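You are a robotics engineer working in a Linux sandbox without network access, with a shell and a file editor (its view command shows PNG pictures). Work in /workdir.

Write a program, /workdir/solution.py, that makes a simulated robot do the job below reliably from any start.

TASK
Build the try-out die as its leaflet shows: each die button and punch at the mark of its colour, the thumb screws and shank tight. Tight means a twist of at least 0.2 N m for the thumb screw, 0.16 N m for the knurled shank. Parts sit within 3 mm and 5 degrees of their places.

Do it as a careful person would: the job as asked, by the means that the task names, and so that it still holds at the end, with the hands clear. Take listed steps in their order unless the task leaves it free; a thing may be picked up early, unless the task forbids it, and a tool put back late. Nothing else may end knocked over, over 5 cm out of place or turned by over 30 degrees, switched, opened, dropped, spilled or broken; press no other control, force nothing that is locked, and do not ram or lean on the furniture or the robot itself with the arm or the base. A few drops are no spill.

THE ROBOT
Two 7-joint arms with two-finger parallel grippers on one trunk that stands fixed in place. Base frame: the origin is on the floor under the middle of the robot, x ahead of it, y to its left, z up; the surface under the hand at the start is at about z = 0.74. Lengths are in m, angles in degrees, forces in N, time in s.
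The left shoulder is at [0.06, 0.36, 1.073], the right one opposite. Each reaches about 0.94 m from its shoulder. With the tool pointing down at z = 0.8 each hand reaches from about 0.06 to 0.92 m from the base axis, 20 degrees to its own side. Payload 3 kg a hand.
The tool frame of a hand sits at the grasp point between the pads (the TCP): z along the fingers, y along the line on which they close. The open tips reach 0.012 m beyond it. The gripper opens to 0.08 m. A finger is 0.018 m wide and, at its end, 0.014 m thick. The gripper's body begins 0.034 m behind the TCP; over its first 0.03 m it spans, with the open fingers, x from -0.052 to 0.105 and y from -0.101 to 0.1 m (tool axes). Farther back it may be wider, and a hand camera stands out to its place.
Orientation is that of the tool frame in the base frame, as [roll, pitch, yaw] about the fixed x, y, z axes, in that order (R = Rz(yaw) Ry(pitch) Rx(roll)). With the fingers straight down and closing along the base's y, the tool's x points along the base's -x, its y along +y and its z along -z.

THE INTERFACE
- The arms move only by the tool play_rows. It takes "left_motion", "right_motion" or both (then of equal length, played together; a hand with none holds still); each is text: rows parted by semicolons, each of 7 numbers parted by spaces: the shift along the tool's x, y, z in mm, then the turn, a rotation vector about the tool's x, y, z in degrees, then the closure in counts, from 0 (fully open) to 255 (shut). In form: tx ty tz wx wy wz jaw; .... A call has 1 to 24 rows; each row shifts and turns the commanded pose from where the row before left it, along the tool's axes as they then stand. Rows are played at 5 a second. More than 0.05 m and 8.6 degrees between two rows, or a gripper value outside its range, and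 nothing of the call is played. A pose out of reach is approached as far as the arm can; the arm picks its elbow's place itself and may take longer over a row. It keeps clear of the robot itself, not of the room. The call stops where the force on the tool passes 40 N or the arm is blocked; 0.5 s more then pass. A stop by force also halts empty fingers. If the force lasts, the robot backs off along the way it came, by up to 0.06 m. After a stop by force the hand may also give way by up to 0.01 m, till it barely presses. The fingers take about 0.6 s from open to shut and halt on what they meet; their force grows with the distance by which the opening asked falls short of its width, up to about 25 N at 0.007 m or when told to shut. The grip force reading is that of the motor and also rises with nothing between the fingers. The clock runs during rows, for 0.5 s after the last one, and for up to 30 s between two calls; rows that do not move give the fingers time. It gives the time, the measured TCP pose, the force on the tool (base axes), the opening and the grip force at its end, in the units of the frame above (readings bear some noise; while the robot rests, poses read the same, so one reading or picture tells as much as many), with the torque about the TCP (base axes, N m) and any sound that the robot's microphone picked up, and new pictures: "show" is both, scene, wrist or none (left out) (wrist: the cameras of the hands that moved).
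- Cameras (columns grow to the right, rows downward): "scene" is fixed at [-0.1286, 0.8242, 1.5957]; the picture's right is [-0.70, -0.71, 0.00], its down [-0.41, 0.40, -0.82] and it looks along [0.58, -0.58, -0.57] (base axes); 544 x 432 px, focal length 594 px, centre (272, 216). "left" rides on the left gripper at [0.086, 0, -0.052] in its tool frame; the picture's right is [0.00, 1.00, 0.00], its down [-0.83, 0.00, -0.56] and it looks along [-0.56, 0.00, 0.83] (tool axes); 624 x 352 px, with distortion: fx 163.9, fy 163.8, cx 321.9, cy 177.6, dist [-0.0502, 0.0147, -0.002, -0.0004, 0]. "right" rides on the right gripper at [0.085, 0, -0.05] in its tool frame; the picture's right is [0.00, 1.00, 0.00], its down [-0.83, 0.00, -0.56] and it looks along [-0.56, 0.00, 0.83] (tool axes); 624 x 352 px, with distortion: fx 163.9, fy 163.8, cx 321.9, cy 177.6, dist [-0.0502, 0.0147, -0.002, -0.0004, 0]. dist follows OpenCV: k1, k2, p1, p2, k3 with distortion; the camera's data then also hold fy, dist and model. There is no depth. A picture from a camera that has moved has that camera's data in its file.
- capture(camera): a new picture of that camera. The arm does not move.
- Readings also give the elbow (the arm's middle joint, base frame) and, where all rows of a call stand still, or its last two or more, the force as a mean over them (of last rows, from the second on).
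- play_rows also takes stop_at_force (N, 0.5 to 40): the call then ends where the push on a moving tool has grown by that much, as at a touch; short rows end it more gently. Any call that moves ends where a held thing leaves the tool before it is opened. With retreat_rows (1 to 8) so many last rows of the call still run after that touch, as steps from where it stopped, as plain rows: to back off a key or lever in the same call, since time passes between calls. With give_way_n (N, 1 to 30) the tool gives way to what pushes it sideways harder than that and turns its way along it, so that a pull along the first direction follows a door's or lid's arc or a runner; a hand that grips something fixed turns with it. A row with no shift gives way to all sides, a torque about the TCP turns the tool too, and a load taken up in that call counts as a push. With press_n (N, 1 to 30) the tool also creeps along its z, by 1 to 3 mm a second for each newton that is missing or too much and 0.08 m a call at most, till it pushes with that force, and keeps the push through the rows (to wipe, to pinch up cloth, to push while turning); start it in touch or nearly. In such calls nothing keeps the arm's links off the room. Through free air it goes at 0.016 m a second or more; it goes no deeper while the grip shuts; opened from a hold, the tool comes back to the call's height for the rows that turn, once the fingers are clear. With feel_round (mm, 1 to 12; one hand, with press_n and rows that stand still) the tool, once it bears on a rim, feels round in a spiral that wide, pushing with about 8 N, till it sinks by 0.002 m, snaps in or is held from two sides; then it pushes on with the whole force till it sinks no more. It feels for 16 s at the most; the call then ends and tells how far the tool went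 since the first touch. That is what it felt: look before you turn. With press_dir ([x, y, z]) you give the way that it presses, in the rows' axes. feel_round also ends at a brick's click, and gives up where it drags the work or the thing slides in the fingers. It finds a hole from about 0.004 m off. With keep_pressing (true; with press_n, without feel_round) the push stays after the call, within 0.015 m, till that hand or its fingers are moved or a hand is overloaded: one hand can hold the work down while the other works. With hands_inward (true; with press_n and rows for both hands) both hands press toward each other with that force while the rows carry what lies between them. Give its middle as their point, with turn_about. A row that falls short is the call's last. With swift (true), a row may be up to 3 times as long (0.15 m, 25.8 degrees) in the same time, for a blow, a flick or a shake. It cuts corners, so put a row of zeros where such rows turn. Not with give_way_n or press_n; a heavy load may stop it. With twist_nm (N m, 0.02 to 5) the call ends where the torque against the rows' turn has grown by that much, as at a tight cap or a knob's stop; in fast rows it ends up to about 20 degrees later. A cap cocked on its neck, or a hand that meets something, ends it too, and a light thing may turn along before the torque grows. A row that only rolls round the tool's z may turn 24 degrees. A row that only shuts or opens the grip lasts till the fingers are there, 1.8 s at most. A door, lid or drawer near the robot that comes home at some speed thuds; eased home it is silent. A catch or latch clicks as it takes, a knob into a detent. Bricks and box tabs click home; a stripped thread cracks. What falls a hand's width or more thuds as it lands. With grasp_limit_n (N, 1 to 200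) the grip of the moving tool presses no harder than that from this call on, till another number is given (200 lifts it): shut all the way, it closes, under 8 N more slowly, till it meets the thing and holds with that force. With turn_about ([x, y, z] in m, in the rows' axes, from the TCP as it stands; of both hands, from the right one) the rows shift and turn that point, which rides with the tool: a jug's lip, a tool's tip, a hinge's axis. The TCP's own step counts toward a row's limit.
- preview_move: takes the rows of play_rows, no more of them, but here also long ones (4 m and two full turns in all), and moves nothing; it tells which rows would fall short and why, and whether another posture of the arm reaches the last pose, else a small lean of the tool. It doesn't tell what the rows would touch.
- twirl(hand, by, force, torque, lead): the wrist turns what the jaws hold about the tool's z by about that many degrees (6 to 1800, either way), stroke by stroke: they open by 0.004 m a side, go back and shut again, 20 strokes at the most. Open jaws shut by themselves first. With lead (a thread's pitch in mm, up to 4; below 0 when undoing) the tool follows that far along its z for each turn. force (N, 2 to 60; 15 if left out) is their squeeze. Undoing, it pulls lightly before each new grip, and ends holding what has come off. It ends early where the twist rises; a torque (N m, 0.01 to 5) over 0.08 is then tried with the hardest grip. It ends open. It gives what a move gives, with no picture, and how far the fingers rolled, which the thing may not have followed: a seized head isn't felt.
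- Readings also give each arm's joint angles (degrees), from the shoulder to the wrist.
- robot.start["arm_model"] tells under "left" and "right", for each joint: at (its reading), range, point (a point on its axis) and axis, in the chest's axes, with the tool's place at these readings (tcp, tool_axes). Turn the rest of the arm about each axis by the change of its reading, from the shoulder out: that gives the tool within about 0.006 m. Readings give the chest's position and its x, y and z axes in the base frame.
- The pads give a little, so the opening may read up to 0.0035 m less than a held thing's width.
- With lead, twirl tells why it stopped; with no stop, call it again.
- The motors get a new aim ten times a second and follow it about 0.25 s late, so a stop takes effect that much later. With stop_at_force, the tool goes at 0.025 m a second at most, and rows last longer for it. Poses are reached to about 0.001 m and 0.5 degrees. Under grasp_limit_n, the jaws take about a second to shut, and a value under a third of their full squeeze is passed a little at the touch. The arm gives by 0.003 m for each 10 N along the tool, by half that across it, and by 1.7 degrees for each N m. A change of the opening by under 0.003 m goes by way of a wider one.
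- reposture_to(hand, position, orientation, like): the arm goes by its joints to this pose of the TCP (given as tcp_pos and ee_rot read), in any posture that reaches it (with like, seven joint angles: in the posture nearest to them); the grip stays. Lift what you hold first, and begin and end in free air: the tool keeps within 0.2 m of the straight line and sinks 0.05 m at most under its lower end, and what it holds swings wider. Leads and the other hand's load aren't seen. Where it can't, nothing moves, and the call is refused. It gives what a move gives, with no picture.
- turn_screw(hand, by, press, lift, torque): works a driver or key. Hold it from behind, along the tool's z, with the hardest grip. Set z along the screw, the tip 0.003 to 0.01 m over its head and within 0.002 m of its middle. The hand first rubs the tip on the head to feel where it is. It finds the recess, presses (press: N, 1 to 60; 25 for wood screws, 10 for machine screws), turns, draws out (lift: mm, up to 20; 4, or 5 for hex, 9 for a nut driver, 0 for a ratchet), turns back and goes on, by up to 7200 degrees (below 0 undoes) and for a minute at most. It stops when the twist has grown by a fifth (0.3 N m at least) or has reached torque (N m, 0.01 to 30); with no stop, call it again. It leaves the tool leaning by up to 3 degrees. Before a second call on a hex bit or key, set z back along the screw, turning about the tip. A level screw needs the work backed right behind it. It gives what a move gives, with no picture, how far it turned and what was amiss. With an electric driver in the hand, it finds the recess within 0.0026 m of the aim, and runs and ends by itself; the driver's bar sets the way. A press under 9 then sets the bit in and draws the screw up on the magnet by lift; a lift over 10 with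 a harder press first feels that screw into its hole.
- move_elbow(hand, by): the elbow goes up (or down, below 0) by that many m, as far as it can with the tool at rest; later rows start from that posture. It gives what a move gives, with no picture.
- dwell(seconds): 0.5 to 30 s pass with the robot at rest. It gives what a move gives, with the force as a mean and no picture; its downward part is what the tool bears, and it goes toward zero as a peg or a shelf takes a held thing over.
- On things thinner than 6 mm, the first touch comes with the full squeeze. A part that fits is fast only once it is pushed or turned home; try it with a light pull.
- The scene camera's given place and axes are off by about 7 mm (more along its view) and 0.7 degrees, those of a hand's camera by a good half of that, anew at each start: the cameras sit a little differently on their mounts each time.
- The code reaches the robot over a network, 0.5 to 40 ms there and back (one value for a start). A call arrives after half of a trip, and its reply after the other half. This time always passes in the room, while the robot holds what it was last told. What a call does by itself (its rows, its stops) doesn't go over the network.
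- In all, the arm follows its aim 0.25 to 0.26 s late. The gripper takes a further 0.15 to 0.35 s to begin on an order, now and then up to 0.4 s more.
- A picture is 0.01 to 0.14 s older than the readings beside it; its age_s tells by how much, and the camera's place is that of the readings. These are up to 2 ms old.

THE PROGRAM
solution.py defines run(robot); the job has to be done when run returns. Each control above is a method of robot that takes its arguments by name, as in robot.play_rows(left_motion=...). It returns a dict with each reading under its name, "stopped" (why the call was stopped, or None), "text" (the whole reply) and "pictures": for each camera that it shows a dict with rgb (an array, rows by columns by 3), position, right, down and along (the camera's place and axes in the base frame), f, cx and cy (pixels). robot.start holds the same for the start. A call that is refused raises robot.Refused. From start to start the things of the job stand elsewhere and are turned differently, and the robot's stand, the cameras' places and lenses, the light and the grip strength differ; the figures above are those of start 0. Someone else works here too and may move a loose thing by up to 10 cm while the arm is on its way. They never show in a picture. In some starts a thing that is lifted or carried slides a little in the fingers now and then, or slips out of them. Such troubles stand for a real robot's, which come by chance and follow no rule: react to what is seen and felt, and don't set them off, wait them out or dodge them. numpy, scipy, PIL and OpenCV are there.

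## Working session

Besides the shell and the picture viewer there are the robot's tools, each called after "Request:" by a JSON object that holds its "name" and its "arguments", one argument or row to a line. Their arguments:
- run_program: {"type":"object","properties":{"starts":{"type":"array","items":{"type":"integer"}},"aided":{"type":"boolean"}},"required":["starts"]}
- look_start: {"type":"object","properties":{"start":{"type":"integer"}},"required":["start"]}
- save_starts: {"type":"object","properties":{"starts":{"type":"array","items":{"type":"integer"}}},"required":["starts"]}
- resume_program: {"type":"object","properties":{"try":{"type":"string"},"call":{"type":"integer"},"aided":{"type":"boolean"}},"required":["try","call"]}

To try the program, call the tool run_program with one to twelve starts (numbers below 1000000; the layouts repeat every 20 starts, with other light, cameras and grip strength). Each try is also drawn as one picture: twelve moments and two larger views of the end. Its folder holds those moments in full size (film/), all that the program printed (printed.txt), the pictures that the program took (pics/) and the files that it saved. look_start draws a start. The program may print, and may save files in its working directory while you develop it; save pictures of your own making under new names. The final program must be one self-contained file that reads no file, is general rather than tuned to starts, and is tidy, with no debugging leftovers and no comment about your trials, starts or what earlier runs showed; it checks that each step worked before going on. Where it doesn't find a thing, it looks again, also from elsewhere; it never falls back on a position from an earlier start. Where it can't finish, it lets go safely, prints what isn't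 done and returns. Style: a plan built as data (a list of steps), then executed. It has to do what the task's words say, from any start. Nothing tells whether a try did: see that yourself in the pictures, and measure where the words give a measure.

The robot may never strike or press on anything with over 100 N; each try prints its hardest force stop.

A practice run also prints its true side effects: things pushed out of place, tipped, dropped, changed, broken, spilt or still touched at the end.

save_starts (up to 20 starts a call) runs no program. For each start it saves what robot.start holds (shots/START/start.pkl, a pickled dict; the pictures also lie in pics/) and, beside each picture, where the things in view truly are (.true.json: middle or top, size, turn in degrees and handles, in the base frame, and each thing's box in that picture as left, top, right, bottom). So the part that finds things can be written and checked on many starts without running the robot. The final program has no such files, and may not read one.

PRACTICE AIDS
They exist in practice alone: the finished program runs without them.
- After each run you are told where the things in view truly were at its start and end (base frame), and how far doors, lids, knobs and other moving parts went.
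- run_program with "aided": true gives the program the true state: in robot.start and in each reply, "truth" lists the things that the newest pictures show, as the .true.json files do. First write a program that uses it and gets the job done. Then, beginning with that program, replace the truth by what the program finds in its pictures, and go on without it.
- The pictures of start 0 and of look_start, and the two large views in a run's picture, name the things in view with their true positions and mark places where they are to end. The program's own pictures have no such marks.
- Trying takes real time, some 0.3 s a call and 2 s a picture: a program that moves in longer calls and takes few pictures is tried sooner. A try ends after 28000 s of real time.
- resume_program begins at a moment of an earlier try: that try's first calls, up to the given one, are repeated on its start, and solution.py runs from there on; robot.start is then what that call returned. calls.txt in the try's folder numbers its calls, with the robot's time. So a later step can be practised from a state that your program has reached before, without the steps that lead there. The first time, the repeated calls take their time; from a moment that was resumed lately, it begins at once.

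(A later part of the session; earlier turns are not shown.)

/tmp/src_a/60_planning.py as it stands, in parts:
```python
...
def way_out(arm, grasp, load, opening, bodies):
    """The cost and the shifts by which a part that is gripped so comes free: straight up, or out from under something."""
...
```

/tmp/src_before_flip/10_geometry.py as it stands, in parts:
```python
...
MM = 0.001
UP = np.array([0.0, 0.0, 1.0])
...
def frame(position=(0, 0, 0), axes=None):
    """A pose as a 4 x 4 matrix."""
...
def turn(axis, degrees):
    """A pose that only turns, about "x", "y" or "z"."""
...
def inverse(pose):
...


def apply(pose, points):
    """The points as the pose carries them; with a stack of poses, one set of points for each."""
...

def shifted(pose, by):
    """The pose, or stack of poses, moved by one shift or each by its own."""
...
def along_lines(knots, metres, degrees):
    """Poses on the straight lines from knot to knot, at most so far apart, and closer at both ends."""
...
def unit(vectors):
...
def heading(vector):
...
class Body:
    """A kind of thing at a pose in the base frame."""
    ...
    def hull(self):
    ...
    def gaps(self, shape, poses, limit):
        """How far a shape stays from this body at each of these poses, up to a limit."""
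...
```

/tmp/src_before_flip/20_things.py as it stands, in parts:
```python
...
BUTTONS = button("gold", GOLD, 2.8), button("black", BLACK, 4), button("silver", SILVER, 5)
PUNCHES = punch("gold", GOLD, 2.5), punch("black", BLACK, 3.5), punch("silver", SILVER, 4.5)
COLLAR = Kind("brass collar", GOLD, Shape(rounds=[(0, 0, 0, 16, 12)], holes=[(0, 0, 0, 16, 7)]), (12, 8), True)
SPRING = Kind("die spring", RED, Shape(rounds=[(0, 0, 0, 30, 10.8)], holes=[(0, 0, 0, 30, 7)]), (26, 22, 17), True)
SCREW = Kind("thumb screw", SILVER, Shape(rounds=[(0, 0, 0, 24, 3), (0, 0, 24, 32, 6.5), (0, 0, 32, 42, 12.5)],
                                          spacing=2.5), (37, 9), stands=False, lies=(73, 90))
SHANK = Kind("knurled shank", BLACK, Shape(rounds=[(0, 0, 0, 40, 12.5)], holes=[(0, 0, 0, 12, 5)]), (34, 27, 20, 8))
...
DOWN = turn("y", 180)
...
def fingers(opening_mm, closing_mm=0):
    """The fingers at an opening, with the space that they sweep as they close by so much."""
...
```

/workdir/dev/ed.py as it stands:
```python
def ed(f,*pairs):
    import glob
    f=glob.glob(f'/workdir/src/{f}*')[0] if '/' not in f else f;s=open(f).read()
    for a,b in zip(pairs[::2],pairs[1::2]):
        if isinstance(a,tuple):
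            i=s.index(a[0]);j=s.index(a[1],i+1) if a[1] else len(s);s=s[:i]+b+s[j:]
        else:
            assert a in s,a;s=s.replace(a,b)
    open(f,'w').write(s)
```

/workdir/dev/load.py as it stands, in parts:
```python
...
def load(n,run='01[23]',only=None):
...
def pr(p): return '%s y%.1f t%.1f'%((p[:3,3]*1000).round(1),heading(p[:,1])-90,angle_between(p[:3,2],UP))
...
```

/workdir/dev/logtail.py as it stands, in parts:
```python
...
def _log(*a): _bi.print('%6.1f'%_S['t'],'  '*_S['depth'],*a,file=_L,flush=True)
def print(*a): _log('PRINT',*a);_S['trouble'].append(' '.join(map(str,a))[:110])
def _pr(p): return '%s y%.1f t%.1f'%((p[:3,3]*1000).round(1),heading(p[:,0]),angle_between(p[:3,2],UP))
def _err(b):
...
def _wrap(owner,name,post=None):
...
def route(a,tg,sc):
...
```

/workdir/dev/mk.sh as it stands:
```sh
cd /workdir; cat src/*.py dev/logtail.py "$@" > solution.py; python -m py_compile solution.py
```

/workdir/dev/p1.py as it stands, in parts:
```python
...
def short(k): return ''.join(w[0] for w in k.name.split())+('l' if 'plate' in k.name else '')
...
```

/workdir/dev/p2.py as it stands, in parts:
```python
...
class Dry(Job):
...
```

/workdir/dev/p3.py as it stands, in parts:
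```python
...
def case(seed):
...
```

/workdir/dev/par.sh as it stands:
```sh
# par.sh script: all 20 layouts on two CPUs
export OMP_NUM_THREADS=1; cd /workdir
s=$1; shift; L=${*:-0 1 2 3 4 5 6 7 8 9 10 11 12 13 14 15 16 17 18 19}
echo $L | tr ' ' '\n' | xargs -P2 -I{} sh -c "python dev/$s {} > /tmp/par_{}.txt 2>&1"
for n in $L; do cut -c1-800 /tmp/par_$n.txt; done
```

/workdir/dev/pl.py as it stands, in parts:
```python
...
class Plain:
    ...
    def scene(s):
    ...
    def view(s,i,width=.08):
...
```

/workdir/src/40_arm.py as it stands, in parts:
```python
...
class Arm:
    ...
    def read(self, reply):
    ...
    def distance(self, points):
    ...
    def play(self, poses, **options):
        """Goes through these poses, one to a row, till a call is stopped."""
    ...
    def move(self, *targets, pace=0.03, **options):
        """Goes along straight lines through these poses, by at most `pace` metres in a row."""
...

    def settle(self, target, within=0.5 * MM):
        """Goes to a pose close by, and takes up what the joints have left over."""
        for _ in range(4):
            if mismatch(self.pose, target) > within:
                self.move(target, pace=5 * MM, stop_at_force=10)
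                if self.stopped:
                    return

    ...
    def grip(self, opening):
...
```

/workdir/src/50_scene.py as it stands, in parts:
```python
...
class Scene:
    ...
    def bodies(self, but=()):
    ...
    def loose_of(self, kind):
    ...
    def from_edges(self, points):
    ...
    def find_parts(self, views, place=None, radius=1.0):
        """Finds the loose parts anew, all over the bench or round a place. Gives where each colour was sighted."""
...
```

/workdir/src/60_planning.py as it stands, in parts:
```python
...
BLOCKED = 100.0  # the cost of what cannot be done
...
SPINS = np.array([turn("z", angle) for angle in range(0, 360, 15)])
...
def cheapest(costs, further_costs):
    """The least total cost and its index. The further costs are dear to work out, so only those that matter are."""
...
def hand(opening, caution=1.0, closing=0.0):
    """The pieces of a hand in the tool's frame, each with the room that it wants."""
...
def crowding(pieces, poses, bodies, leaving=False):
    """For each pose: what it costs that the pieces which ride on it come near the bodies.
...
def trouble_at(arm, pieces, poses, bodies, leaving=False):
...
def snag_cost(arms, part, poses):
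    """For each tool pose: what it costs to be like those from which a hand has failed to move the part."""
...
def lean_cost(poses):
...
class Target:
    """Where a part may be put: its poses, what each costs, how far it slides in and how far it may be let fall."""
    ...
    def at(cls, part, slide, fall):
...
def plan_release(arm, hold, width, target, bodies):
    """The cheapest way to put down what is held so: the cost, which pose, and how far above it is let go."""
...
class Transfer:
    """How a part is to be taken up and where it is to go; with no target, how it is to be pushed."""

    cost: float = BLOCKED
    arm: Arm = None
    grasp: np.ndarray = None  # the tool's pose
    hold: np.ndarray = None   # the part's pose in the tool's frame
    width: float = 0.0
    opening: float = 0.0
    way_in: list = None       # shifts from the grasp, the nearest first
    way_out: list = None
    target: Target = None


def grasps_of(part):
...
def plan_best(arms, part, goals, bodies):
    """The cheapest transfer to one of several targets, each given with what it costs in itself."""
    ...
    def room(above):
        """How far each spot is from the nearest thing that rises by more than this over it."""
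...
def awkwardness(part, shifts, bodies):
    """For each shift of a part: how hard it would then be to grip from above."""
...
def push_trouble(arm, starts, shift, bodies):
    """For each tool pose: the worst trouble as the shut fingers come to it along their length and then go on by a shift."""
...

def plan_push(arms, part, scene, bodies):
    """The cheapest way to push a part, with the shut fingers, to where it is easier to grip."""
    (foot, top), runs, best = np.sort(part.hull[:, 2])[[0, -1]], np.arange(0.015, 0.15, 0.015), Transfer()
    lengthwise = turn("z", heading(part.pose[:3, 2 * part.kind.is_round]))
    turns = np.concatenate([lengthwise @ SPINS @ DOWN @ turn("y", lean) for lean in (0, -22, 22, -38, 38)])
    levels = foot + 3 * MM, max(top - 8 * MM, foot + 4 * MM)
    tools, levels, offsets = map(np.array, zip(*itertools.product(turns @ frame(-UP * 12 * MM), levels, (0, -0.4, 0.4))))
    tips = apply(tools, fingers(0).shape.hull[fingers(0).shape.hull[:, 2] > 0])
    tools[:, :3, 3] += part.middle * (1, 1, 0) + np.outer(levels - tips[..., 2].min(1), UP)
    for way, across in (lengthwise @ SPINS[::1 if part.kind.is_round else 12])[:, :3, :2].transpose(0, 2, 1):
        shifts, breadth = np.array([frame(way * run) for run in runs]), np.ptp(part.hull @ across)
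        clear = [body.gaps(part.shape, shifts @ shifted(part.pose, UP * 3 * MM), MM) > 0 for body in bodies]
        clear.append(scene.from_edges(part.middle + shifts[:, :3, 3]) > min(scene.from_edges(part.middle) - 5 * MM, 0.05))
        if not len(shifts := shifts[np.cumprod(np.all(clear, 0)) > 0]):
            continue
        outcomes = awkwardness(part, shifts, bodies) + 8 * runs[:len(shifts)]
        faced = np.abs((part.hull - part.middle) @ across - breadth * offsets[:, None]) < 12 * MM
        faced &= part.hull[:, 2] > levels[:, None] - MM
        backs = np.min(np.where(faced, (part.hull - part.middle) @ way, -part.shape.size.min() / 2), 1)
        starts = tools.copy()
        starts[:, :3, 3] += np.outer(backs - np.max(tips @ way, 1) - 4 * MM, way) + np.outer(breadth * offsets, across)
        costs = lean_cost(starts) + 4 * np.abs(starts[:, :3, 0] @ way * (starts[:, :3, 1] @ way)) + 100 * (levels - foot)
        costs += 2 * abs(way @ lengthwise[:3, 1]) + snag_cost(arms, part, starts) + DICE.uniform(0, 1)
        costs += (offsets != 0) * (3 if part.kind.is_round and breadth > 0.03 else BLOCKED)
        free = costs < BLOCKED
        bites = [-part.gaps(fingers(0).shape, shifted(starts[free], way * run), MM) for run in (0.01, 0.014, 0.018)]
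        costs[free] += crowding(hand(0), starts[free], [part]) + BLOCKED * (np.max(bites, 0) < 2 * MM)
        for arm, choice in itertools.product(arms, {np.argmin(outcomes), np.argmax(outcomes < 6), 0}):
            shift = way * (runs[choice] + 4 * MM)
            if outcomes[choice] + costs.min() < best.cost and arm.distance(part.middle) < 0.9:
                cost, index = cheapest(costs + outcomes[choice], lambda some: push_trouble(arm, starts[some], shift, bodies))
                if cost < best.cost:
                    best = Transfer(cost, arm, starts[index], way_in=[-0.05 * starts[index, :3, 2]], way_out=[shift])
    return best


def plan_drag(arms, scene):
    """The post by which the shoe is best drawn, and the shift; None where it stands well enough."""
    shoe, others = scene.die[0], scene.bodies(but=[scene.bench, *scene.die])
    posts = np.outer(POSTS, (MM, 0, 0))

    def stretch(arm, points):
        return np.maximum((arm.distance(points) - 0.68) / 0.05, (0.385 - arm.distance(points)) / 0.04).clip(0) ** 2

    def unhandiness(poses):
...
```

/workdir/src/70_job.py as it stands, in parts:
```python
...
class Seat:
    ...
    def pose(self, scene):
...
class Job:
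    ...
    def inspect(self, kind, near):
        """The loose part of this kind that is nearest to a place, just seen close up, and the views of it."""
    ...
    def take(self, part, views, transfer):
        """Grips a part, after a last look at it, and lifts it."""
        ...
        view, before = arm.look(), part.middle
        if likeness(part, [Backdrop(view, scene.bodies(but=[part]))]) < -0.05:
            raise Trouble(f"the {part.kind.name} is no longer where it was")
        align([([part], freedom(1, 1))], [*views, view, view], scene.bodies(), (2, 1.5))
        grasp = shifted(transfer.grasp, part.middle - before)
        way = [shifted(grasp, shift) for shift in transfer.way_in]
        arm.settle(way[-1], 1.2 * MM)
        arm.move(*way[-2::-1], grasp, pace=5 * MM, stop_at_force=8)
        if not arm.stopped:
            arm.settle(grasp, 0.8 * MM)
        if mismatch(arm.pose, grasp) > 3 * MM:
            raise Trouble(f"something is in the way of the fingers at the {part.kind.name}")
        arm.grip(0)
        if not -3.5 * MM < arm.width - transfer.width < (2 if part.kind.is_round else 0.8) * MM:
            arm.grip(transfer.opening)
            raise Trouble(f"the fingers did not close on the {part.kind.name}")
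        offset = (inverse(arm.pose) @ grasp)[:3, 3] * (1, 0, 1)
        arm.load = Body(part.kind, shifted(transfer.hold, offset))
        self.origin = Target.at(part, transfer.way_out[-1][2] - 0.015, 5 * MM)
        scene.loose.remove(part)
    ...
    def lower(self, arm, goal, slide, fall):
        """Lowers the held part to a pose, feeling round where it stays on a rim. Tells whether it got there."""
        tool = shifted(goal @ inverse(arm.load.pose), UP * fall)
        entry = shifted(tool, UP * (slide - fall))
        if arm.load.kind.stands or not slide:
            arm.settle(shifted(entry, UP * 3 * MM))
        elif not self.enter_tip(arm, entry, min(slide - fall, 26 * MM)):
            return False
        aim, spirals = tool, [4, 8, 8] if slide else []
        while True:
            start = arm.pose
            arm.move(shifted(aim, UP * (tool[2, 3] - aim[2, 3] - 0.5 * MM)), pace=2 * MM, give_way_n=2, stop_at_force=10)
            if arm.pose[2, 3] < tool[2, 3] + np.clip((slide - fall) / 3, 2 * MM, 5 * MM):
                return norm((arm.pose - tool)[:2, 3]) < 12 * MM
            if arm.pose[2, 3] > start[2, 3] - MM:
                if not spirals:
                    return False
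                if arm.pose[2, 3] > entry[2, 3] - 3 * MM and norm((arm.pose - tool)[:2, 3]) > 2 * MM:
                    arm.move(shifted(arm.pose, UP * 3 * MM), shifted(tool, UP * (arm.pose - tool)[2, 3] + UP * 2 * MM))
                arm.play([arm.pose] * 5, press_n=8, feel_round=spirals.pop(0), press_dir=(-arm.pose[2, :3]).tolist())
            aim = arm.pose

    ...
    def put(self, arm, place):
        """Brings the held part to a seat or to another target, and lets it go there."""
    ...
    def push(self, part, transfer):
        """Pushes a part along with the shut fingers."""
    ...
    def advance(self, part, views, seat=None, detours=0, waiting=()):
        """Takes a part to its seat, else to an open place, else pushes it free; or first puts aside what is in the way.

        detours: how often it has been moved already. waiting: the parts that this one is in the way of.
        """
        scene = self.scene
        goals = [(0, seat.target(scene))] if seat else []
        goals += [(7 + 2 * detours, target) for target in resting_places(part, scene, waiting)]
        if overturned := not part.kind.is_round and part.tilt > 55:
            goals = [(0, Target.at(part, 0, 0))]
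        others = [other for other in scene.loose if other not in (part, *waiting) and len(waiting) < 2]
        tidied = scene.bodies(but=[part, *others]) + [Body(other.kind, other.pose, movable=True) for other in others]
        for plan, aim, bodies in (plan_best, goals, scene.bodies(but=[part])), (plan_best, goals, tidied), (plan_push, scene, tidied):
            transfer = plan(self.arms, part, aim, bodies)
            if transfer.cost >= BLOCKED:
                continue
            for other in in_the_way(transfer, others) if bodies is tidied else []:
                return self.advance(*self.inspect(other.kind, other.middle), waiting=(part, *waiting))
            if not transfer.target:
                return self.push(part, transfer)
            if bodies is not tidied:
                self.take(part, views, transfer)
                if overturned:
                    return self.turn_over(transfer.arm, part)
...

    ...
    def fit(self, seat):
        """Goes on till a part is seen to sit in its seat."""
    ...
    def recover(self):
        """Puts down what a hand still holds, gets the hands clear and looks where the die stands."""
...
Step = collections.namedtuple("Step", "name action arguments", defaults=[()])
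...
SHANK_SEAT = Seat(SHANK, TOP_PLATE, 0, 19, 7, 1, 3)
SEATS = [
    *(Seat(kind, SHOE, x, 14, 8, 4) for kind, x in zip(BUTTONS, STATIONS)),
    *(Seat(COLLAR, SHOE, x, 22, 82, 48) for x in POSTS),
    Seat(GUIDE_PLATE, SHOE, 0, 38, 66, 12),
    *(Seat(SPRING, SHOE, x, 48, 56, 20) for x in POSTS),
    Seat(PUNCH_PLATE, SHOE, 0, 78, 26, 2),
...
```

```bash
cd /workdir && cat > /tmp/s207.py <<'E'
exec(open('/workdir/dev/pl.py').read())
R=Plain(29,207);sc=R.scene();sc.die[0].pose=frame((.616,-.048,.74))@turn('z',-89)
for s in SEATS[:-1]: sc.die.append(Body(s.kind,s.pose(sc)))
sc.loose=sc.loose_of(SHANK);arms=list(R.arms.values());ims=[]
V=[R.view(i) for i in (895,898,901)];sc.find_parts(V,np.array([.732,.096,.75]),.12);p=sc.loose_of(SCREW)[0]
E
cat > /tmp/a.py <<'E'
exec(open('/tmp/s207.py').read())
part=p;bodies=sc.bodies(but=[p]);print(pr(sc.bench.pose),[(b.kind.name,(b.gaps(p.shape,p.pose[None],.02)[0]/MM).round(1)) for b in bodies[:5]],p.hull[:,2].min(),p.hull[:,2].max())
src=open('/workdir/src/60_planning.py').read();src=src[src.index('def plan_push'):src.index('def plan_drag')]
src=src.replace("            continue\n","            print(way,'unclear',[b.kind.name for b,c in zip(bodies,clear) if not c[0]]);continue\n").replace("        for arm, choice in","        ok=costs<BLOCKED;print(way,len(shifts),outcomes.round(),free.sum(),ok.sum(),{b.kind.name:n for b in bodies if (n:=int((crowding(hand(0),starts[ok],[b])>=BLOCKED).sum()))},(crowding(hand(0),starts[ok],bodies)<BLOCKED).sum(),[(trouble_at(a,hand(0),starts[ok],bodies)<BLOCKED).sum() for a in arms])\n        for arm, choice in")
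exec(src);plan_push(arms,p,sc,bodies)
E
OMP_NUM_THREADS=1 python /tmp/a.py | sed 's/np.int64//g'
```

```text
[ 727.4 -108.7  740. ] y-0.0 t0.0 [('bench', np.float64(-0.0)), ('leaflet', np.float64(3.1)), ('walls and shelf', np.float64(20.0)), ('parts tray', np.float64(2.6)), ('plate board', np.float64(20.0))] 0.7399923994615613 0.7669888761480101
[-0.41 -0.91  0.  ] 9 [11. 10. 10. 10. 10. 10. 11. 11. 12.] 240 46 {'bench': 7, 'leaflet': 42, 'parts tray': 46, 'die shoe': 2, 'knurled shank': 18} 0 [(0), (0)]
[-0.16 -0.99  0.  ] 10 [11. 11. 11. 11. 11. 11. 11. 11. 10. 11.] 240 46 {'bench': 3, 'leaflet': 40, 'walls and shelf': 4, 'parts tray': 46, 'die shoe': 2, 'knurled shank': 14} 0 [(0), (0)]
[ 0.1  -0.99  0.  ] unclear ['leaflet']
[ 0.36 -0.93  0.  ] unclear ['leaflet']
[ 0.59 -0.81  0.  ] unclear ['leaflet']
[ 0.78 -0.63  0.  ] unclear ['leaflet']
[ 0.91 -0.41  0.  ] unclear ['leaflet']
[ 0.99 -0.16  0.  ] unclear ['leaflet']
[0.99 0.1  0.  ] unclear ['leaflet']
[0.93 0.36 0.  ] unclear ['leaflet', 'parts tray']
[0.81 0.59 0.  ] unclear ['leaflet', 'parts tray']
[0.63 0.78 0.  ] unclear ['leaflet', 'parts tray']
[0.41 0.91 0.  ] unclear ['parts tray']
[0.16 0.99 0.  ] unclear ['parts tray']
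[-0.1   0.99  0.  ] unclear ['parts tray']
[-0.36  0.93  0.  ] unclear ['parts tray']
[-0.59  0.81  0.  ] unclear ['parts tray']
[-0.78  0.63  0.  ] unclear ['parts tray']
[-0.91  0.41  0.  ] unclear ['parts tray']
[-0.99  0.16  0.  ] 1 [10.] 720 290 {'bench': 38, 'leaflet': 290, 'walls and shelf': 20, 'parts tray': 50, 'die shoe': 6, 'guide plate': 1, 'punch plate': 2, 'knurled shank': 38} 0 [(0), (0)]
[-0.99 -0.1   0.  ] 10 [10. 10. 10. 11. 11. 11. 12.  8.  6.  7.] 720 270 {'bench': 44, 'leaflet': 269, 'walls and shelf': 18, 'parts tray': 100, 'die shoe': 7, 'knurled shank': 62} 0 [(0), (0)]
[-0.93 -0.36  0.  ] 4 [10. 10. 10. 11.] 720 186 {'bench': 35, 'leaflet': 185, 'walls and shelf': 8, 'parts tray': 115, 'die shoe': 7, 'knurled shank': 57} 0 [(0), (0)]
[-0.81 -0.59  0.  ] 4 [10.  9. 10. 11.] 720 138 {'bench': 21, 'leaflet': 130, 'parts tray': 106, 'die shoe': 3, 'knurled shank': 46} 0 [(0), (0)]
[-0.63 -0.78  0.  ] 6 [10. 10. 10. 10. 11. 12.] 240 46 {'bench': 3, 'leaflet': 39, 'parts tray': 46, 'knurled shank': 19} 0 [(0), (0)]
```

```bash
cd /workdir && PYTHONPATH=dev python - <<'E'
from ed import ed
ed('60','levels[:, None] - MM','levels[:, None] - 3 * MM','levels = foot + 3 * MM, max(top - 8 * MM, foot + 4 * MM)','levels = foot + 3 * MM, max(top - 11 * MM, foot + 4 * MM), top - 6 * MM')
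E
cat > /tmp/a.py <<'E'
exec(open('/tmp/s207.py').read())
for k in range(6):
    t=time.process_time();T=plan_push(arms,p,sc,sc.bodies(but=[p]))
    if T.cost>=BLOCKED: print('blocked');break
    print('%.0fs'%(time.process_time()-t),round(T.cost,1),T.arm.name,pr(T.grasp),T.grasp[:3,2],T.way_out[0]/MM,'tip',apply(T.grasp,UP*.012)/MM);T.arm.snags.append((T.grasp,p.middle))
E
cat > dev/p4.py <<'E'
# like p3, but the part has rolled on till it touches something
exec(open('/workdir/dev/p3.py').read().split("\nif __name__")[0])
for seed in map(int,sys.argv[1:]):
  k=0
  for sub in range(seed,100000,20):
    arms,S,seat,q=case(sub)
    if not q.kind.is_round or not 60<q.tilt<120 or (q.kind.stands and sub%3): continue
    r=np.random.default_rng(sub);B=S.bodies(but=[q]);d=turn('z',heading(S.bench.pose[:,0])+r.normal()*50)[:3,0]
    if q.kind is SCREW:
        z=q.hull[:,2].min();q.pose=q.pose@turn('y',-17);q.pose=shifted(q.pose,UP*(z-q.hull[:,2].min()))
    for i in range(60):
        if min(b.gaps(q.shape,shifted(q.pose,UP*MM+d*.002)[None],MM)[0] for b in B)<=0: break
        q.pose=shifted(q.pose,d*.002)
    else: continue
    if min(b.distance(q.middle*(1,1,0)+UP*(q.hull[:,2].min()-MM)) for b in B)>0: continue
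    J=Dry(arms,S);T0=time.process_time();h=f'{sub} {short(q.kind)} y{heading((inverse(S.bench.pose)@q.pose)[:,2]):.0f} {(apply(inverse(S.bench.pose),q.middle)/MM).round().astype(int)}'
    try: J.fit(seat)
    except Trouble as e: J.o.append('FAIL '+str(e)[-25:])
    print(h,'%.0fs'%(time.process_time()-T0),' | '.join(x[:22] for x in J.o),flush=True);k+=1
    if k>3: break
E
OMP_NUM_THREADS=1 python /tmp/a.py; time timeout 500 sh dev/par.sh p4.py 0 1 2 4 5 6 7 8 9 10 | cut -c1-200
```

```text
blocked
0 ts y-31 [ -9 198   9] 8s PUSH ts [ -5. -18.] L0 | ts T73 r9 w25 L16/80 f
60 sdb y-162 [-91 279  20] 61s ts l11 w25 L0/0 >[697  | ks l9 w25 L0/0 >[559 4 | PUSH sdb [-49.  -3.] L | sdb T90 l23 w20 L0/0 > | sdb T90 l20 w16 L0/90 
80 ts y81 [-122  200    9] 2s ts T73 l8 w25 L8/70 f0
180 bc y-170 [-147  212   12] 10s bc T90 l19 w16 L0/0 >[
141 ds y145 [ -3 149  11] 7s ds T90 r11 w22 L40/50 
181 sp y-164 [-16 141   7] 7s sp T90 l18 w11 L10/13  | sp T87 l16 w15 L3/90 >
201 bc y-159 [ 44 342  12] 29s gp l12 w15 L0/0 >[618  | sp l12 w15 L0/0 >[834  | bc T90 l11 w24 L12/80 
321 ds y138 [ -2 143  11] 2s ds T90 r9 w22 L40/50 f
2 ts y54 [ -6 174   9] 46s PUSH ts [  3. -19.] L2 | PUSH ts [ -7. -18.] L2 | PUSH ts [  3. -19.] L0 | PUSH ts [  3. -19.] L0 | PUSH ts [ -7. -18.] L2 | PUSH ts [  3. -19.] L0 | PUSH ts [ -2. -19.] L0 
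222 ds y31 [ -4 123  11] 5s ds T90 r15 w22 L15/90 
402 sp y11 [-145   96    7] 6s sp T90 l17 w11 L20/23  | sp T87 l10 w15 L37/50 
642 bc y-20 [-128  -45   12] 18s PUSH bc [ -8. -94.] L2
24 ds y-155 [-149  210   11] 20s ts r11 w25 L0/0 >[716  | ds T90 l27 w30 L38/0 >
84 bp y-126 [-187   29    7] 12s PUSH bp [ -4. -34.] L2 | PUSH bp [ -4. -34.] L2 | bp T90 l8 w15 L30/60 f
224 ts y-131 [ -2 119   9] 9s PUSH ts [-30.  89.] L2
404 ts y136 [-11 298  21] 23s PUSH ts [ 18. -29.] L2 | ts T73 l18 w6 L3/3 >[5
45 ts y-79 [  3 152   9] 14s PUSH ts [ 1. 19.] L22 | PUSH ts [-6. 33.] L22 | FAIL e gripped nor pus
85 sp y51 [-41 197   7] 50s PUSH sp [-18.  -7.] L2 | ts T94 l22 w25 L16/17  | sp T90 l26 w11 L8/3 >[
105 bc y74 [  4 -81  12] 9s bc T90 r21 w16 L15/0 >
165 gp y43 [-34 233  20] 28s ts r14 w25 L10/10 >[71 | ts T94 l23 w6 L33/3 >[ | gp T90 l23 w59 L7/3 >[ | gp T87 l8 w15 L27/60 f
66 ks y91 [-102  205   13] 4s 
126 bc y37 [ -7 212  12] 23s PUSH bc [-15. -11.] L2 | bc T90 l24 w16 L7/0 >[
166 ts y3 [-11 137   9] 5s FAIL e gripped nor pus
186 gdb y101 [-181  229    8] 9s gdb T90 r18 w20 L0/0 > | gdb T90 r9 w16 L20/70 
27 gdb y65 [-84 429  20] 9s gdb T90 l19 w16 L8/0 > | gdb T90 l9 w16 L20/70 
207 bdb y173 [-11 389  20] 13s bdb T90 l18 w16 L30/60
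367 sp y-5 [-181  156    7] 6s sp T90 r17 w11 L20/23  | sp T87 l8 w15 L27/60 f
507 sp y40 [191 548   7] 18s PUSH sp [-34.  71.] L2 | PUSH sp [-49.   4.] L2 | sp T90 l20 w11 L10/13  | sp T87 l9 w15 L37/50 f
28 bp y-66 [-154  104   30] 7s FAIL e gripped nor pus
48 sdb y-49 [-79 333  20] 10s sdb T90 l16 w16 L12/80
168 ds y125 [-190  447   11] 3s ds T90 l7 w22 L21/70 f
288 bc y-39 [-186  340   12] 3s bc T90 l8 w24 L12/80 f
69 gdb y-66 [  5 184   8] 28s ts l11 w25 L0/0 >[697  | PUSH gdb [-3. 19.] L22 | PUSH gdb [-3. 19.] L22 | FAIL e gripped nor pus
89 ts y-36 [-9 96  9] 50s PUSH ts [ -2. -19.] L2 | PUSH ts [ -2. -19.] L2 | PUSH ts [  3. -19.] L2 | PUSH ts [  3. -19.] L0 | PUSH ts [ -2. -19.] L0 | FAIL e gripped nor pus
169 ts y73 [  1 115   9] 59s PUSH ts [ -0. -19.] L2 | PUSH ts [ -0. -19.] L2 | PUSH ts [ -5. -18.] L2 | PUSH ts [ -0. -19.] L2 | PUSH ts [ -5. -18.] L2 | PUSH ts [ -5. -18.] L2 | PUSH ts [ -0. -19.] L
189 ds y10 [ -3 173  11] 2s 
70 bp y116 [  0 140   7] 49s PUSH bp [ -2. -34.] L0 | PUSH bp [  4. -19.] L0 | PUSH bp [ -1. -19.] L0 | ts l9 w25 L10/10 >[631 | PUSH bp [ -1. -19.] L2 | FAIL e gripped nor pus
130 sp y164 [-14 449  20] 11s sp T90 l16 w15 L0/90 >
210 bc y-156 [  6 334  24] 17s FAIL e gripped nor pus
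230 gp y118 [-178   76    7] 7s ts l9 w25 L10/10 >[631 | gp T90 l8 w15 L30/60 f
real	6m55.928s
user	12m5.245s
sys	0m5.242s
```

```bash
cd /workdir && PYTHONPATH=dev python - <<'E'
from ed import ed
ed('60','levels = foot + 3 * MM, max(top - 11 * MM, foot + 4 * MM), top - 6 * MM','levels = foot + 3 * MM, max(top - 8 * MM, foot + 4 * MM)',
'''        shifts, breadth = np.array([frame(way * run) for run in runs]), np.ptp(part.hull @ across)
        clear = [body.gaps(part.shape, shifts @ shifted(part.pose, UP * 3 * MM), MM) > 0 for body in bodies]
        clear.append(scene.from_edges(part.middle + shifts[:, :3, 3]) > min(scene.from_edges(part.middle) - 5 * MM, 0.05))
        if not len(shifts := shifts[np.cumprod(np.all(clear, 0)) > 0]):
            continue
        outcomes = awkwardness(part, shifts, bodies) + 8 * runs[:len(shifts)]
''','''        if not len(shifts := free_shifts(part, way, runs, scene, bodies)):
            continue
        outcomes, breadth = awkwardness(part, shifts, bodies) + 8 * runs[:len(shifts)], np.ptp(part.hull @ across)
''','''def plan_push(arms''','''def free_shifts(part, way, runs, scene, bodies):
    """The shifts by these runs along a way that a part can make before it meets something or comes near the edge."""
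    shifts = np.array([frame(way * run) for run in runs])
    clear = [body.gaps(part.shape, shifts @ shifted(part.pose, UP * 3 * MM), MM) > 0 for body in bodies]
    clear.append(scene.from_edges(part.middle + shifts[:, :3, 3]) > min(scene.from_edges(part.middle) - 5 * MM, 0.05))
    return shifts[np.cumprod(np.all(clear, 0)) > 0]


def plan_roll(arms, part, scene, bodies):
    """The cheapest way to roll a part away from the leaflet or a wall, with the shut fingers pressed on top of it."""
    def room_behind(shift):
        return min(body.gaps(part.shape, shifted(part.pose, shift)[None], 0.04)[0] for body in scene.room[1:])

    if not part.kind.is_round or not 45 < part.tilt < 135 or room_behind(0) > 0.02:
        return Transfer()
    crest, best = part.hull[part.hull[:, 2] > part.hull[:, 2].max() - MM].mean(0), Transfer()
    spins = frame(axes=scene.bench.pose[:3, :3]) @ SPINS
    by_edge = np.concatenate([spins @ DOWN @ turn("y", lean) @ frame((9 * MM * np.sign(lean), 0, -12 * MM))
                              for lean in (-15, 15, -25, 25, -38, 38)])
    for arm, way in itertools.product(arms, spins[::2, :3, 0]):
        gain, starts = room_behind(way * 0.015) - room_behind(0), shifted(by_edge, crest + (UP - way) * 2 * MM)
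        if gain > 5 * MM and arm.distance(crest) < 0.9 and len(free_shifts(part, way, [0.012], scene, bodies)):
            costs = 4 * lean_cost(starts) + snag_cost(arms, part, starts) + 2 * np.abs(starts[:, :3, 1] @ way)
            cost, index = cheapest(costs + 400 * (0.015 - gain), lambda some: push_trouble(arm, starts[some], way * 0.03, bodies))
            if cost < min(best.cost, BLOCKED / 2):
                best = Transfer(cost, arm, starts[index], way_in=[-0.05 * starts[index, :3, 2]], way_out=[way * 0.03], press=4)
    return best


def plan_push(arms''','''    target: Target = None
''','''    target: Target = None
    press: float = 0.0        # with how many newtons the fingers bear down on it
''')
ed('70','''        if not arm.stopped:
            arm.move(shifted(start, shift), shifted(start, shift - unit(shift) * 4 * MM), pace=3 * MM, stop_at_force=15)
            part.pose = shifted(part.pose, (arm.pose - start)[:3, 3] * (1, 1, 0))
''','''        if transfer.press:
            arm.bear_down([arm.pose] * 3 + list(along_lines([arm.pose, shifted(arm.pose, shift)], 1.7 * MM, 8)), transfer.press)
        elif not arm.stopped:
            arm.move(shifted(start, shift), shifted(start, shift - unit(shift) * 4 * MM), pace=3 * MM, stop_at_force=15)
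        part.pose = shifted(part.pose, (arm.pose - start)[:3, 3] * (1, 1, 0))
''','''arm.play([arm.pose] * 5, press_n=8, feel_round=spirals.pop(0), press_dir=(-arm.pose[2, :3]).tolist())''','''arm.bear_down([arm.pose] * 5, 8, feel_round=spirals.pop(0))''',
'''        for plan, aim, bodies in (plan_best, goals, scene.bodies(but=[part])), (plan_best, goals, tidied), (plan_push, scene, tidied):
''','''        for plan, aim, bodies in ((plan_best, goals, scene.bodies(but=[part])), (plan_best, goals, tidied),
                                  (plan_roll, scene, tidied), (plan_push, scene, tidied)):
''')
ed('40','''    def settle(self''','''    def bear_down(self, poses, force, **options):
        """Goes through these poses, but as much lower as it takes to press down with that force."""
        self.play(poses, press_n=force, press_dir=(-self.pose[2, :3]).tolist(), **options)

    def settle(self''')
E
cat > /tmp/a.py <<'E'
exec(open('/tmp/s207.py').read())
for k in range(4):
    t=time.process_time();T=plan_roll(arms,p,sc,sc.bodies(but=[p]))
    if T.cost>=BLOCKED: print('blocked');break
    h=apply(T.grasp,fingers(0).shape.hull)
    print('%.0fs'%(time.process_time()-t),round(T.cost,1),T.arm.name,pr(T.grasp),T.grasp[:3,2],T.way_out[0]/MM,'low',h[h[:,2]<h[:,2].min()+1e-4].mean(0)/MM,p.hull[p.hull[:,2].argmax()]/MM);T.arm.snags.append((T.grasp,p.middle))
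E
OMP_NUM_THREADS=1 python /tmp/a.py; cat dev/logtail.py | cut -c1-260
```

```text
1s 2.8 left [733.3  80.5 782.5] y-0.0 t165.0 [ 0.26 -0.   -0.97] [-30.     0.01   0.  ] low [727.72  80.51 768.6 ] [725.74  80.63 766.99]
1s 47.3 left [730.5  81.5 783.3] y-0.0 t155.0 [ 0.42 -0.   -0.91] [-25.99 -14.99   0.  ] low [727.45  81.51 768.6 ] [725.74  80.63 766.99]
blocked


# ---- dev logging
import pickle as _pk,time as _tm,traceback as _tb,builtins as _bi
np.set_printoptions(precision=2,suppress=True,linewidth=200)
_L=open('log.txt','w');_V=open('views.pkl','wb');_S=dict(t=0,n=0,depth=0,truth=[],job=None,last=None,trouble=[])
def _log(*a): _bi.print('%6.1f'%_S['t'],'  '*_S['depth'],*a,file=_L,flush=True)
def print(*a): _log('PRINT',*a);_S['trouble'].append(' '.join(map(str,a))[:110])
def _pr(p): return '%s y%.1f t%.1f'%((p[:3,3]*1000).round(1),heading(p[:,0]),angle_between(p[:3,2],UP))
def _err(b):
    c=[t for t in _S['truth'] if t['name']==b.kind.name]
    if not c: return f'{b.kind.name} {_pr(b.pose)}'
    t=min(c,key=lambda t:norm(b.middle-t['centre']));return f"{b.kind.name} {_pr(b.pose)} err {((b.middle-t['centre'])/MM).round(1)} trueT {t['tilt']}"
class _R:
    def __init__(s,r): s.r=r;s.start=r.start;s.Refused=r.Refused
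    def __getattr__(s,n):
        def f(**k):
            r=getattr(s.r,n)(**k);_S['t']=r.get('t',_S['t'])
            if n=='capture':
                a=next(a for a in _S['job'].arms if a.name==k['camera']);p=dict(r['pictures'][a.name]);p['rgb']=cv2.imencode('.png',p['rgb'])[1];_S['truth']=r.get('truth') or [];sc=_S['job'].scene
                _pk.dump(dict(arm=a.name,pic=p,tool=a.pose,width=a.width,truth=r.get('truth'),joints=a.joints,t=_S['t'],mount=a.camera.mount,load=a.load and (a.load.kind.name,a.load.pose),
                  scene=sc and [[(b.kind.name,b.pose) for b in g] for g in ([sc.bench],sc.fixtures,sc.die,sc.loose)]),_V);_V.flush();_log('. view',_S['n']);_S['n']+=1
            elif n!='dwell':
                h=k.get('hand') or ('left' if 'left_motion' in k else 'right');o={a:b for a,b in k.items() if 'motion' not in a and a not in('hand','press_dir')};x=[l for l in r['text'].split('\n') if l and not l.startswith(('t:','left_','right_','chest','left
                _log('.',n[:5],h[0],k.get(h+'_motion','').count(';')+1,*[f'{a[:5]}={b}' for a,b in o.items()],(np.array(r[h+'_tcp_pos'])*1000).round(1),'F',r[h+'_wrist_force'],'w',round(r[h+'_grip_width']*1000,1),*([np.round(r[h+'_joint angles'])] if not o els
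            return r
        return f
def _wrap(owner,name,post=None):
    g=globals();f=g[name] if owner is None else getattr(owner,name)
    def w(*a,**k):
        t=_tm.process_time()
        if not post: _log(name,*[x.kind.name for x in a if hasattr(x,'kind')])
        _S['depth']+=1
        try: r=f(*a,**k)
        finally: _S['depth']-=1
        if post: _log(name,post(r,*a),'(%.1fs)'%(_tm.process_time()-t))
        return r
    if owner is None: g[name]=w
    else: setattr(owner,name,w)
for _n in 'take put let_go recover overview push'.split():
    if hasattr(Job,_n): _wrap(Job,_n)
_wrap(None,'plan_transfer',lambda T,arms,p,*a:_err(p)+(' BLOCKED' if T.cost>=BLOCKED else f' {T.arm.name} cost {T.cost:.1f} lean {angle_between(T.grasp[:3,2],-UP):.0f} hold {_pr(T.hold)} out {(np.array(T.way_out[-1])/MM).round()}'))
_wrap(None,'plan_push',lambda T,*a:f'{T.cost:.1f}'+(f' {_pr(T.grasp)} {(T.way_out[0]/MM).round()}' if T.arm and T.cost<99 else ''))
_wrap(Scene,'confirm_die',lambda r,s,*a:_err(s.die[0]))
_wrap(None,'plan_drag',lambda r,*a:r)
_wrap(None,'plan_release',lambda r,*a:'cost %.1f fall %.0f'%(r[0],r[2]/MM)) if 0 else 0
_wrap(Scene,'find_die',lambda r,s,*a:_err(s.die[0]))
_wrap(Scene,'find_parts',lambda r,s,*a:'missing '+str([k.name for k in (collections.Counter(PARTS)-collections.Counter(b.kind for b in s.die+s.loose)).elements()]))
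_wrap(Job,'check_load',lambda r,j,a,*x:_err(Body(a.load.kind,a.pose@a.load.pose))+' hold '+_pr(a.load.pose))
_wrap(Scene,'went_down',lambda r,s,p,v:f'{r} {_err(p)}')
_wrap(Job,'lower',lambda r,*a:r)
_wrap(Seat,'holds',lambda r,seat,p,sc:f'{r} {_err(p)} off {((p.middle-apply(seat.pose(sc),p.shape.middle))/MM).round(1)}')
_wrap(None,'lock_on',lambda r,b,*a:'%s %.2f'%(b[0].kind.name,r))
def _state(a,**k):
    sc=_S['job'].scene;return dict(arm=a.name,tool=a.pose,width=a.width,opening=a.opening,joints=a.joints,t=_S['t'],load=a.load and (a.load.kind.name,a.load.pose),scene=sc and [[(b.kind.name,b.pose) for b in g] for g in ([sc.bench],sc.fixtures,sc.die,sc.loose)
_route=route
def route(a,tg,sc):
    try: return _route(a,tg,sc)
    except Trouble: _pk.dump(_state(a,target=tg),_V);raise
_att=Job.attempt
def _a(s,step):
    _log('STEP',step.name,'cpu %.0f'%_tm.process_time());return _att(s,step)
Job.attempt=_a
_init=Job.__init__
def _i(s,r): _S['job']=s;_init(s,r)
Job.__init__=_i
_run=run
def run(robot):
    _pk.dump(dict(robot.start),_V);t=_tm.process_time()
    try: _run(_R(robot))
    except Exception: _log(_tb.format_exc());_S['trouble'].append('CRASH '+_tb.format_exc()[-150:])
    _bi.print('cpu %.0f'%(_tm.process_time()-t),len(_S['trouble']),[x[:60] for x in _S['trouble'][-2:]])
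```

```bash
cd /workdir && cat >> dev/logtail.py <<'E'
_wrap(None,'plan_roll',lambda T,*a:f'{T.cost:.1f}'+(f' {_pr(T.grasp)} {(T.way_out[0]/MM).round()}' if T.arm and T.cost<99 else ''))
E
cat > dev/drops.py <<'E'

_RG=np.random.default_rng(int(_tm.time()*1e3)%10**6)
def _bp(job,p): return f'B{(apply(inverse(job.scene.bench.pose),p.middle)/MM).round().astype(int)} a{heading((inverse(job.scene.bench.pose)@p.pose)[:,2]):.0f}'
def _corner(job,kind):
    sc=job.scene;B=sc.bench.pose;part,views=job.inspect(kind,min(sc.loose_of(kind),key=lambda p:p.tilt).middle);bodies=sc.bodies(but=[part])
    ys=sorted((-.19,-.16,.12,.15,.18),key=lambda y:-min(b.distance(apply(B,[(x,y,.008) for x in(-.1,-.07,-.04,-.01)])).min() for b in bodies[3:]))
    for y,x in itertools.product(ys[:2],(-.07,-.1)):
        a=_RG.normal()*12;W=[]
        for s in 90,-90:
            w=turn('z',s+a)@turn('y',kind.lies[0]);w=shifted(w,-apply(w,kind.shape.middle)*(1,1,0)-UP*apply(w,kind.shape.hull)[:,2].min());W+=list(B@shifted(w,(x,y,0))@SPINS)
        tg=Target(np.array(W),np.zeros(len(W)));T=plan_best(job.arms,part,[(0,tg)],bodies)
        if T.cost<BLOCKED: break
    else: return None
    job.take(part,views,T);job.put(T.arm,tg);part,views=job.inspect(kind,sc.loose[-1].middle);x,y,_=apply(inverse(B),part.middle)
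    st=np.array([B@frame((x-.045,y,.009))@s@DOWN@turn('y',l)@frame(-UP*.012) for s in SPINS[::12] for l in(-25,25)]);sh=B[:3,0]*(.045-x+.0125-1.6*kind.shape.size[0]/2-.0095)
    c=push_trouble(T.arm,st,sh,sc.bodies(but=[part]))
    if c.min()<BLOCKED: job.push(part,Transfer(0,T.arm,st[c.argmin()],way_in=[-.05*st[c.argmin(),:3,2]],way_out=[sh]));part.pose=shifted(part.pose,-B[:3,0]*.025)
    return part.middle
def _drop(job,kind):
    sc=job.scene;part,views=job.inspect(kind,min(sc.loose_of(kind),key=lambda p:p.tilt).middle)
    z={SCREW:88,SHANK:109,SPRING:48,COLLAR:22}.get(kind,40 if kind in PUNCHES else 14);seat=next(s for s in SEATS+[SHANK_SEAT] if s.kind is kind)
    tg=Target.at(Body(kind,sc.die[0].pose@frame((seat.x*MM,0,z*MM))),seat.slide*MM,seat.fall*MM);T=plan_best(job.arms,part,[(0,tg)],sc.bodies(but=[part]))
    if T.cost>=BLOCKED: return None
    job.take(part,views,T);arm=T.arm;c,i,f=plan_release(arm,arm.load.pose,arm.width,tg,sc.bodies())
    P=along_lines([arm.pose,*route(arm,shifted(tg.poses[i],UP*(tg.slide+.015))@inverse(arm.load.pose),sc)],.012,8);k=_RG.integers(1,max(len(P)-6,2))
    arm.play(P[:k]);load,arm.load=arm.load,None;arm.opening=min(arm.width+.012,.08);arm.play(P[k:k+6]);arm.load=load
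    try: arm.grip(0)
    except Trouble: pass
    job.recover();return sc.loose[-1].middle
def _cycle(job,spoil,kind):
    if _S['t']>1000: return
    t=_S['t'];n=[];take=job.take
    try:
        place=spoil(job,kind)
        if place is None: return _log('RESULT skipped',spoil.__name__,kind.name)
        job.take=lambda p,*a:(take(p,*a),n.append(p.kind))
        for i in range(7):
            try:
                part,views=job.inspect(kind,place);_log('SEEN',_bp(job,part),_err(part));place=part.middle
                if part.tilt<5 and kind.stands: n.append(kind)
                else: job.advance(part,views,None,i)
            except Trouble as e:
                print(e);job.recover();n.append(0)
                if n.count(0)>1: break
            if kind in n: break
        _log('RESULT',kind in n,spoil.__name__,kind.name,i,int(_S['t']-t))
    except Trouble as e: print('spoil',e);job.recover()
    finally: job.take=take
_K=[SCREW,SCREW,*PUNCHES,BUTTONS[0],BUTTONS[2],COLLAR]
PLAN=[*PLAN[:2],*(Step('cycle',_cycle,(f,_K[k])) for f,k in zip([_corner,_drop,_drop,_corner,_drop,_drop,_drop,_drop],_RG.permutation(8))),PLAN[-1]]
E
sh dev/mk.sh dev/drops.py
```

```text
(no output)
```

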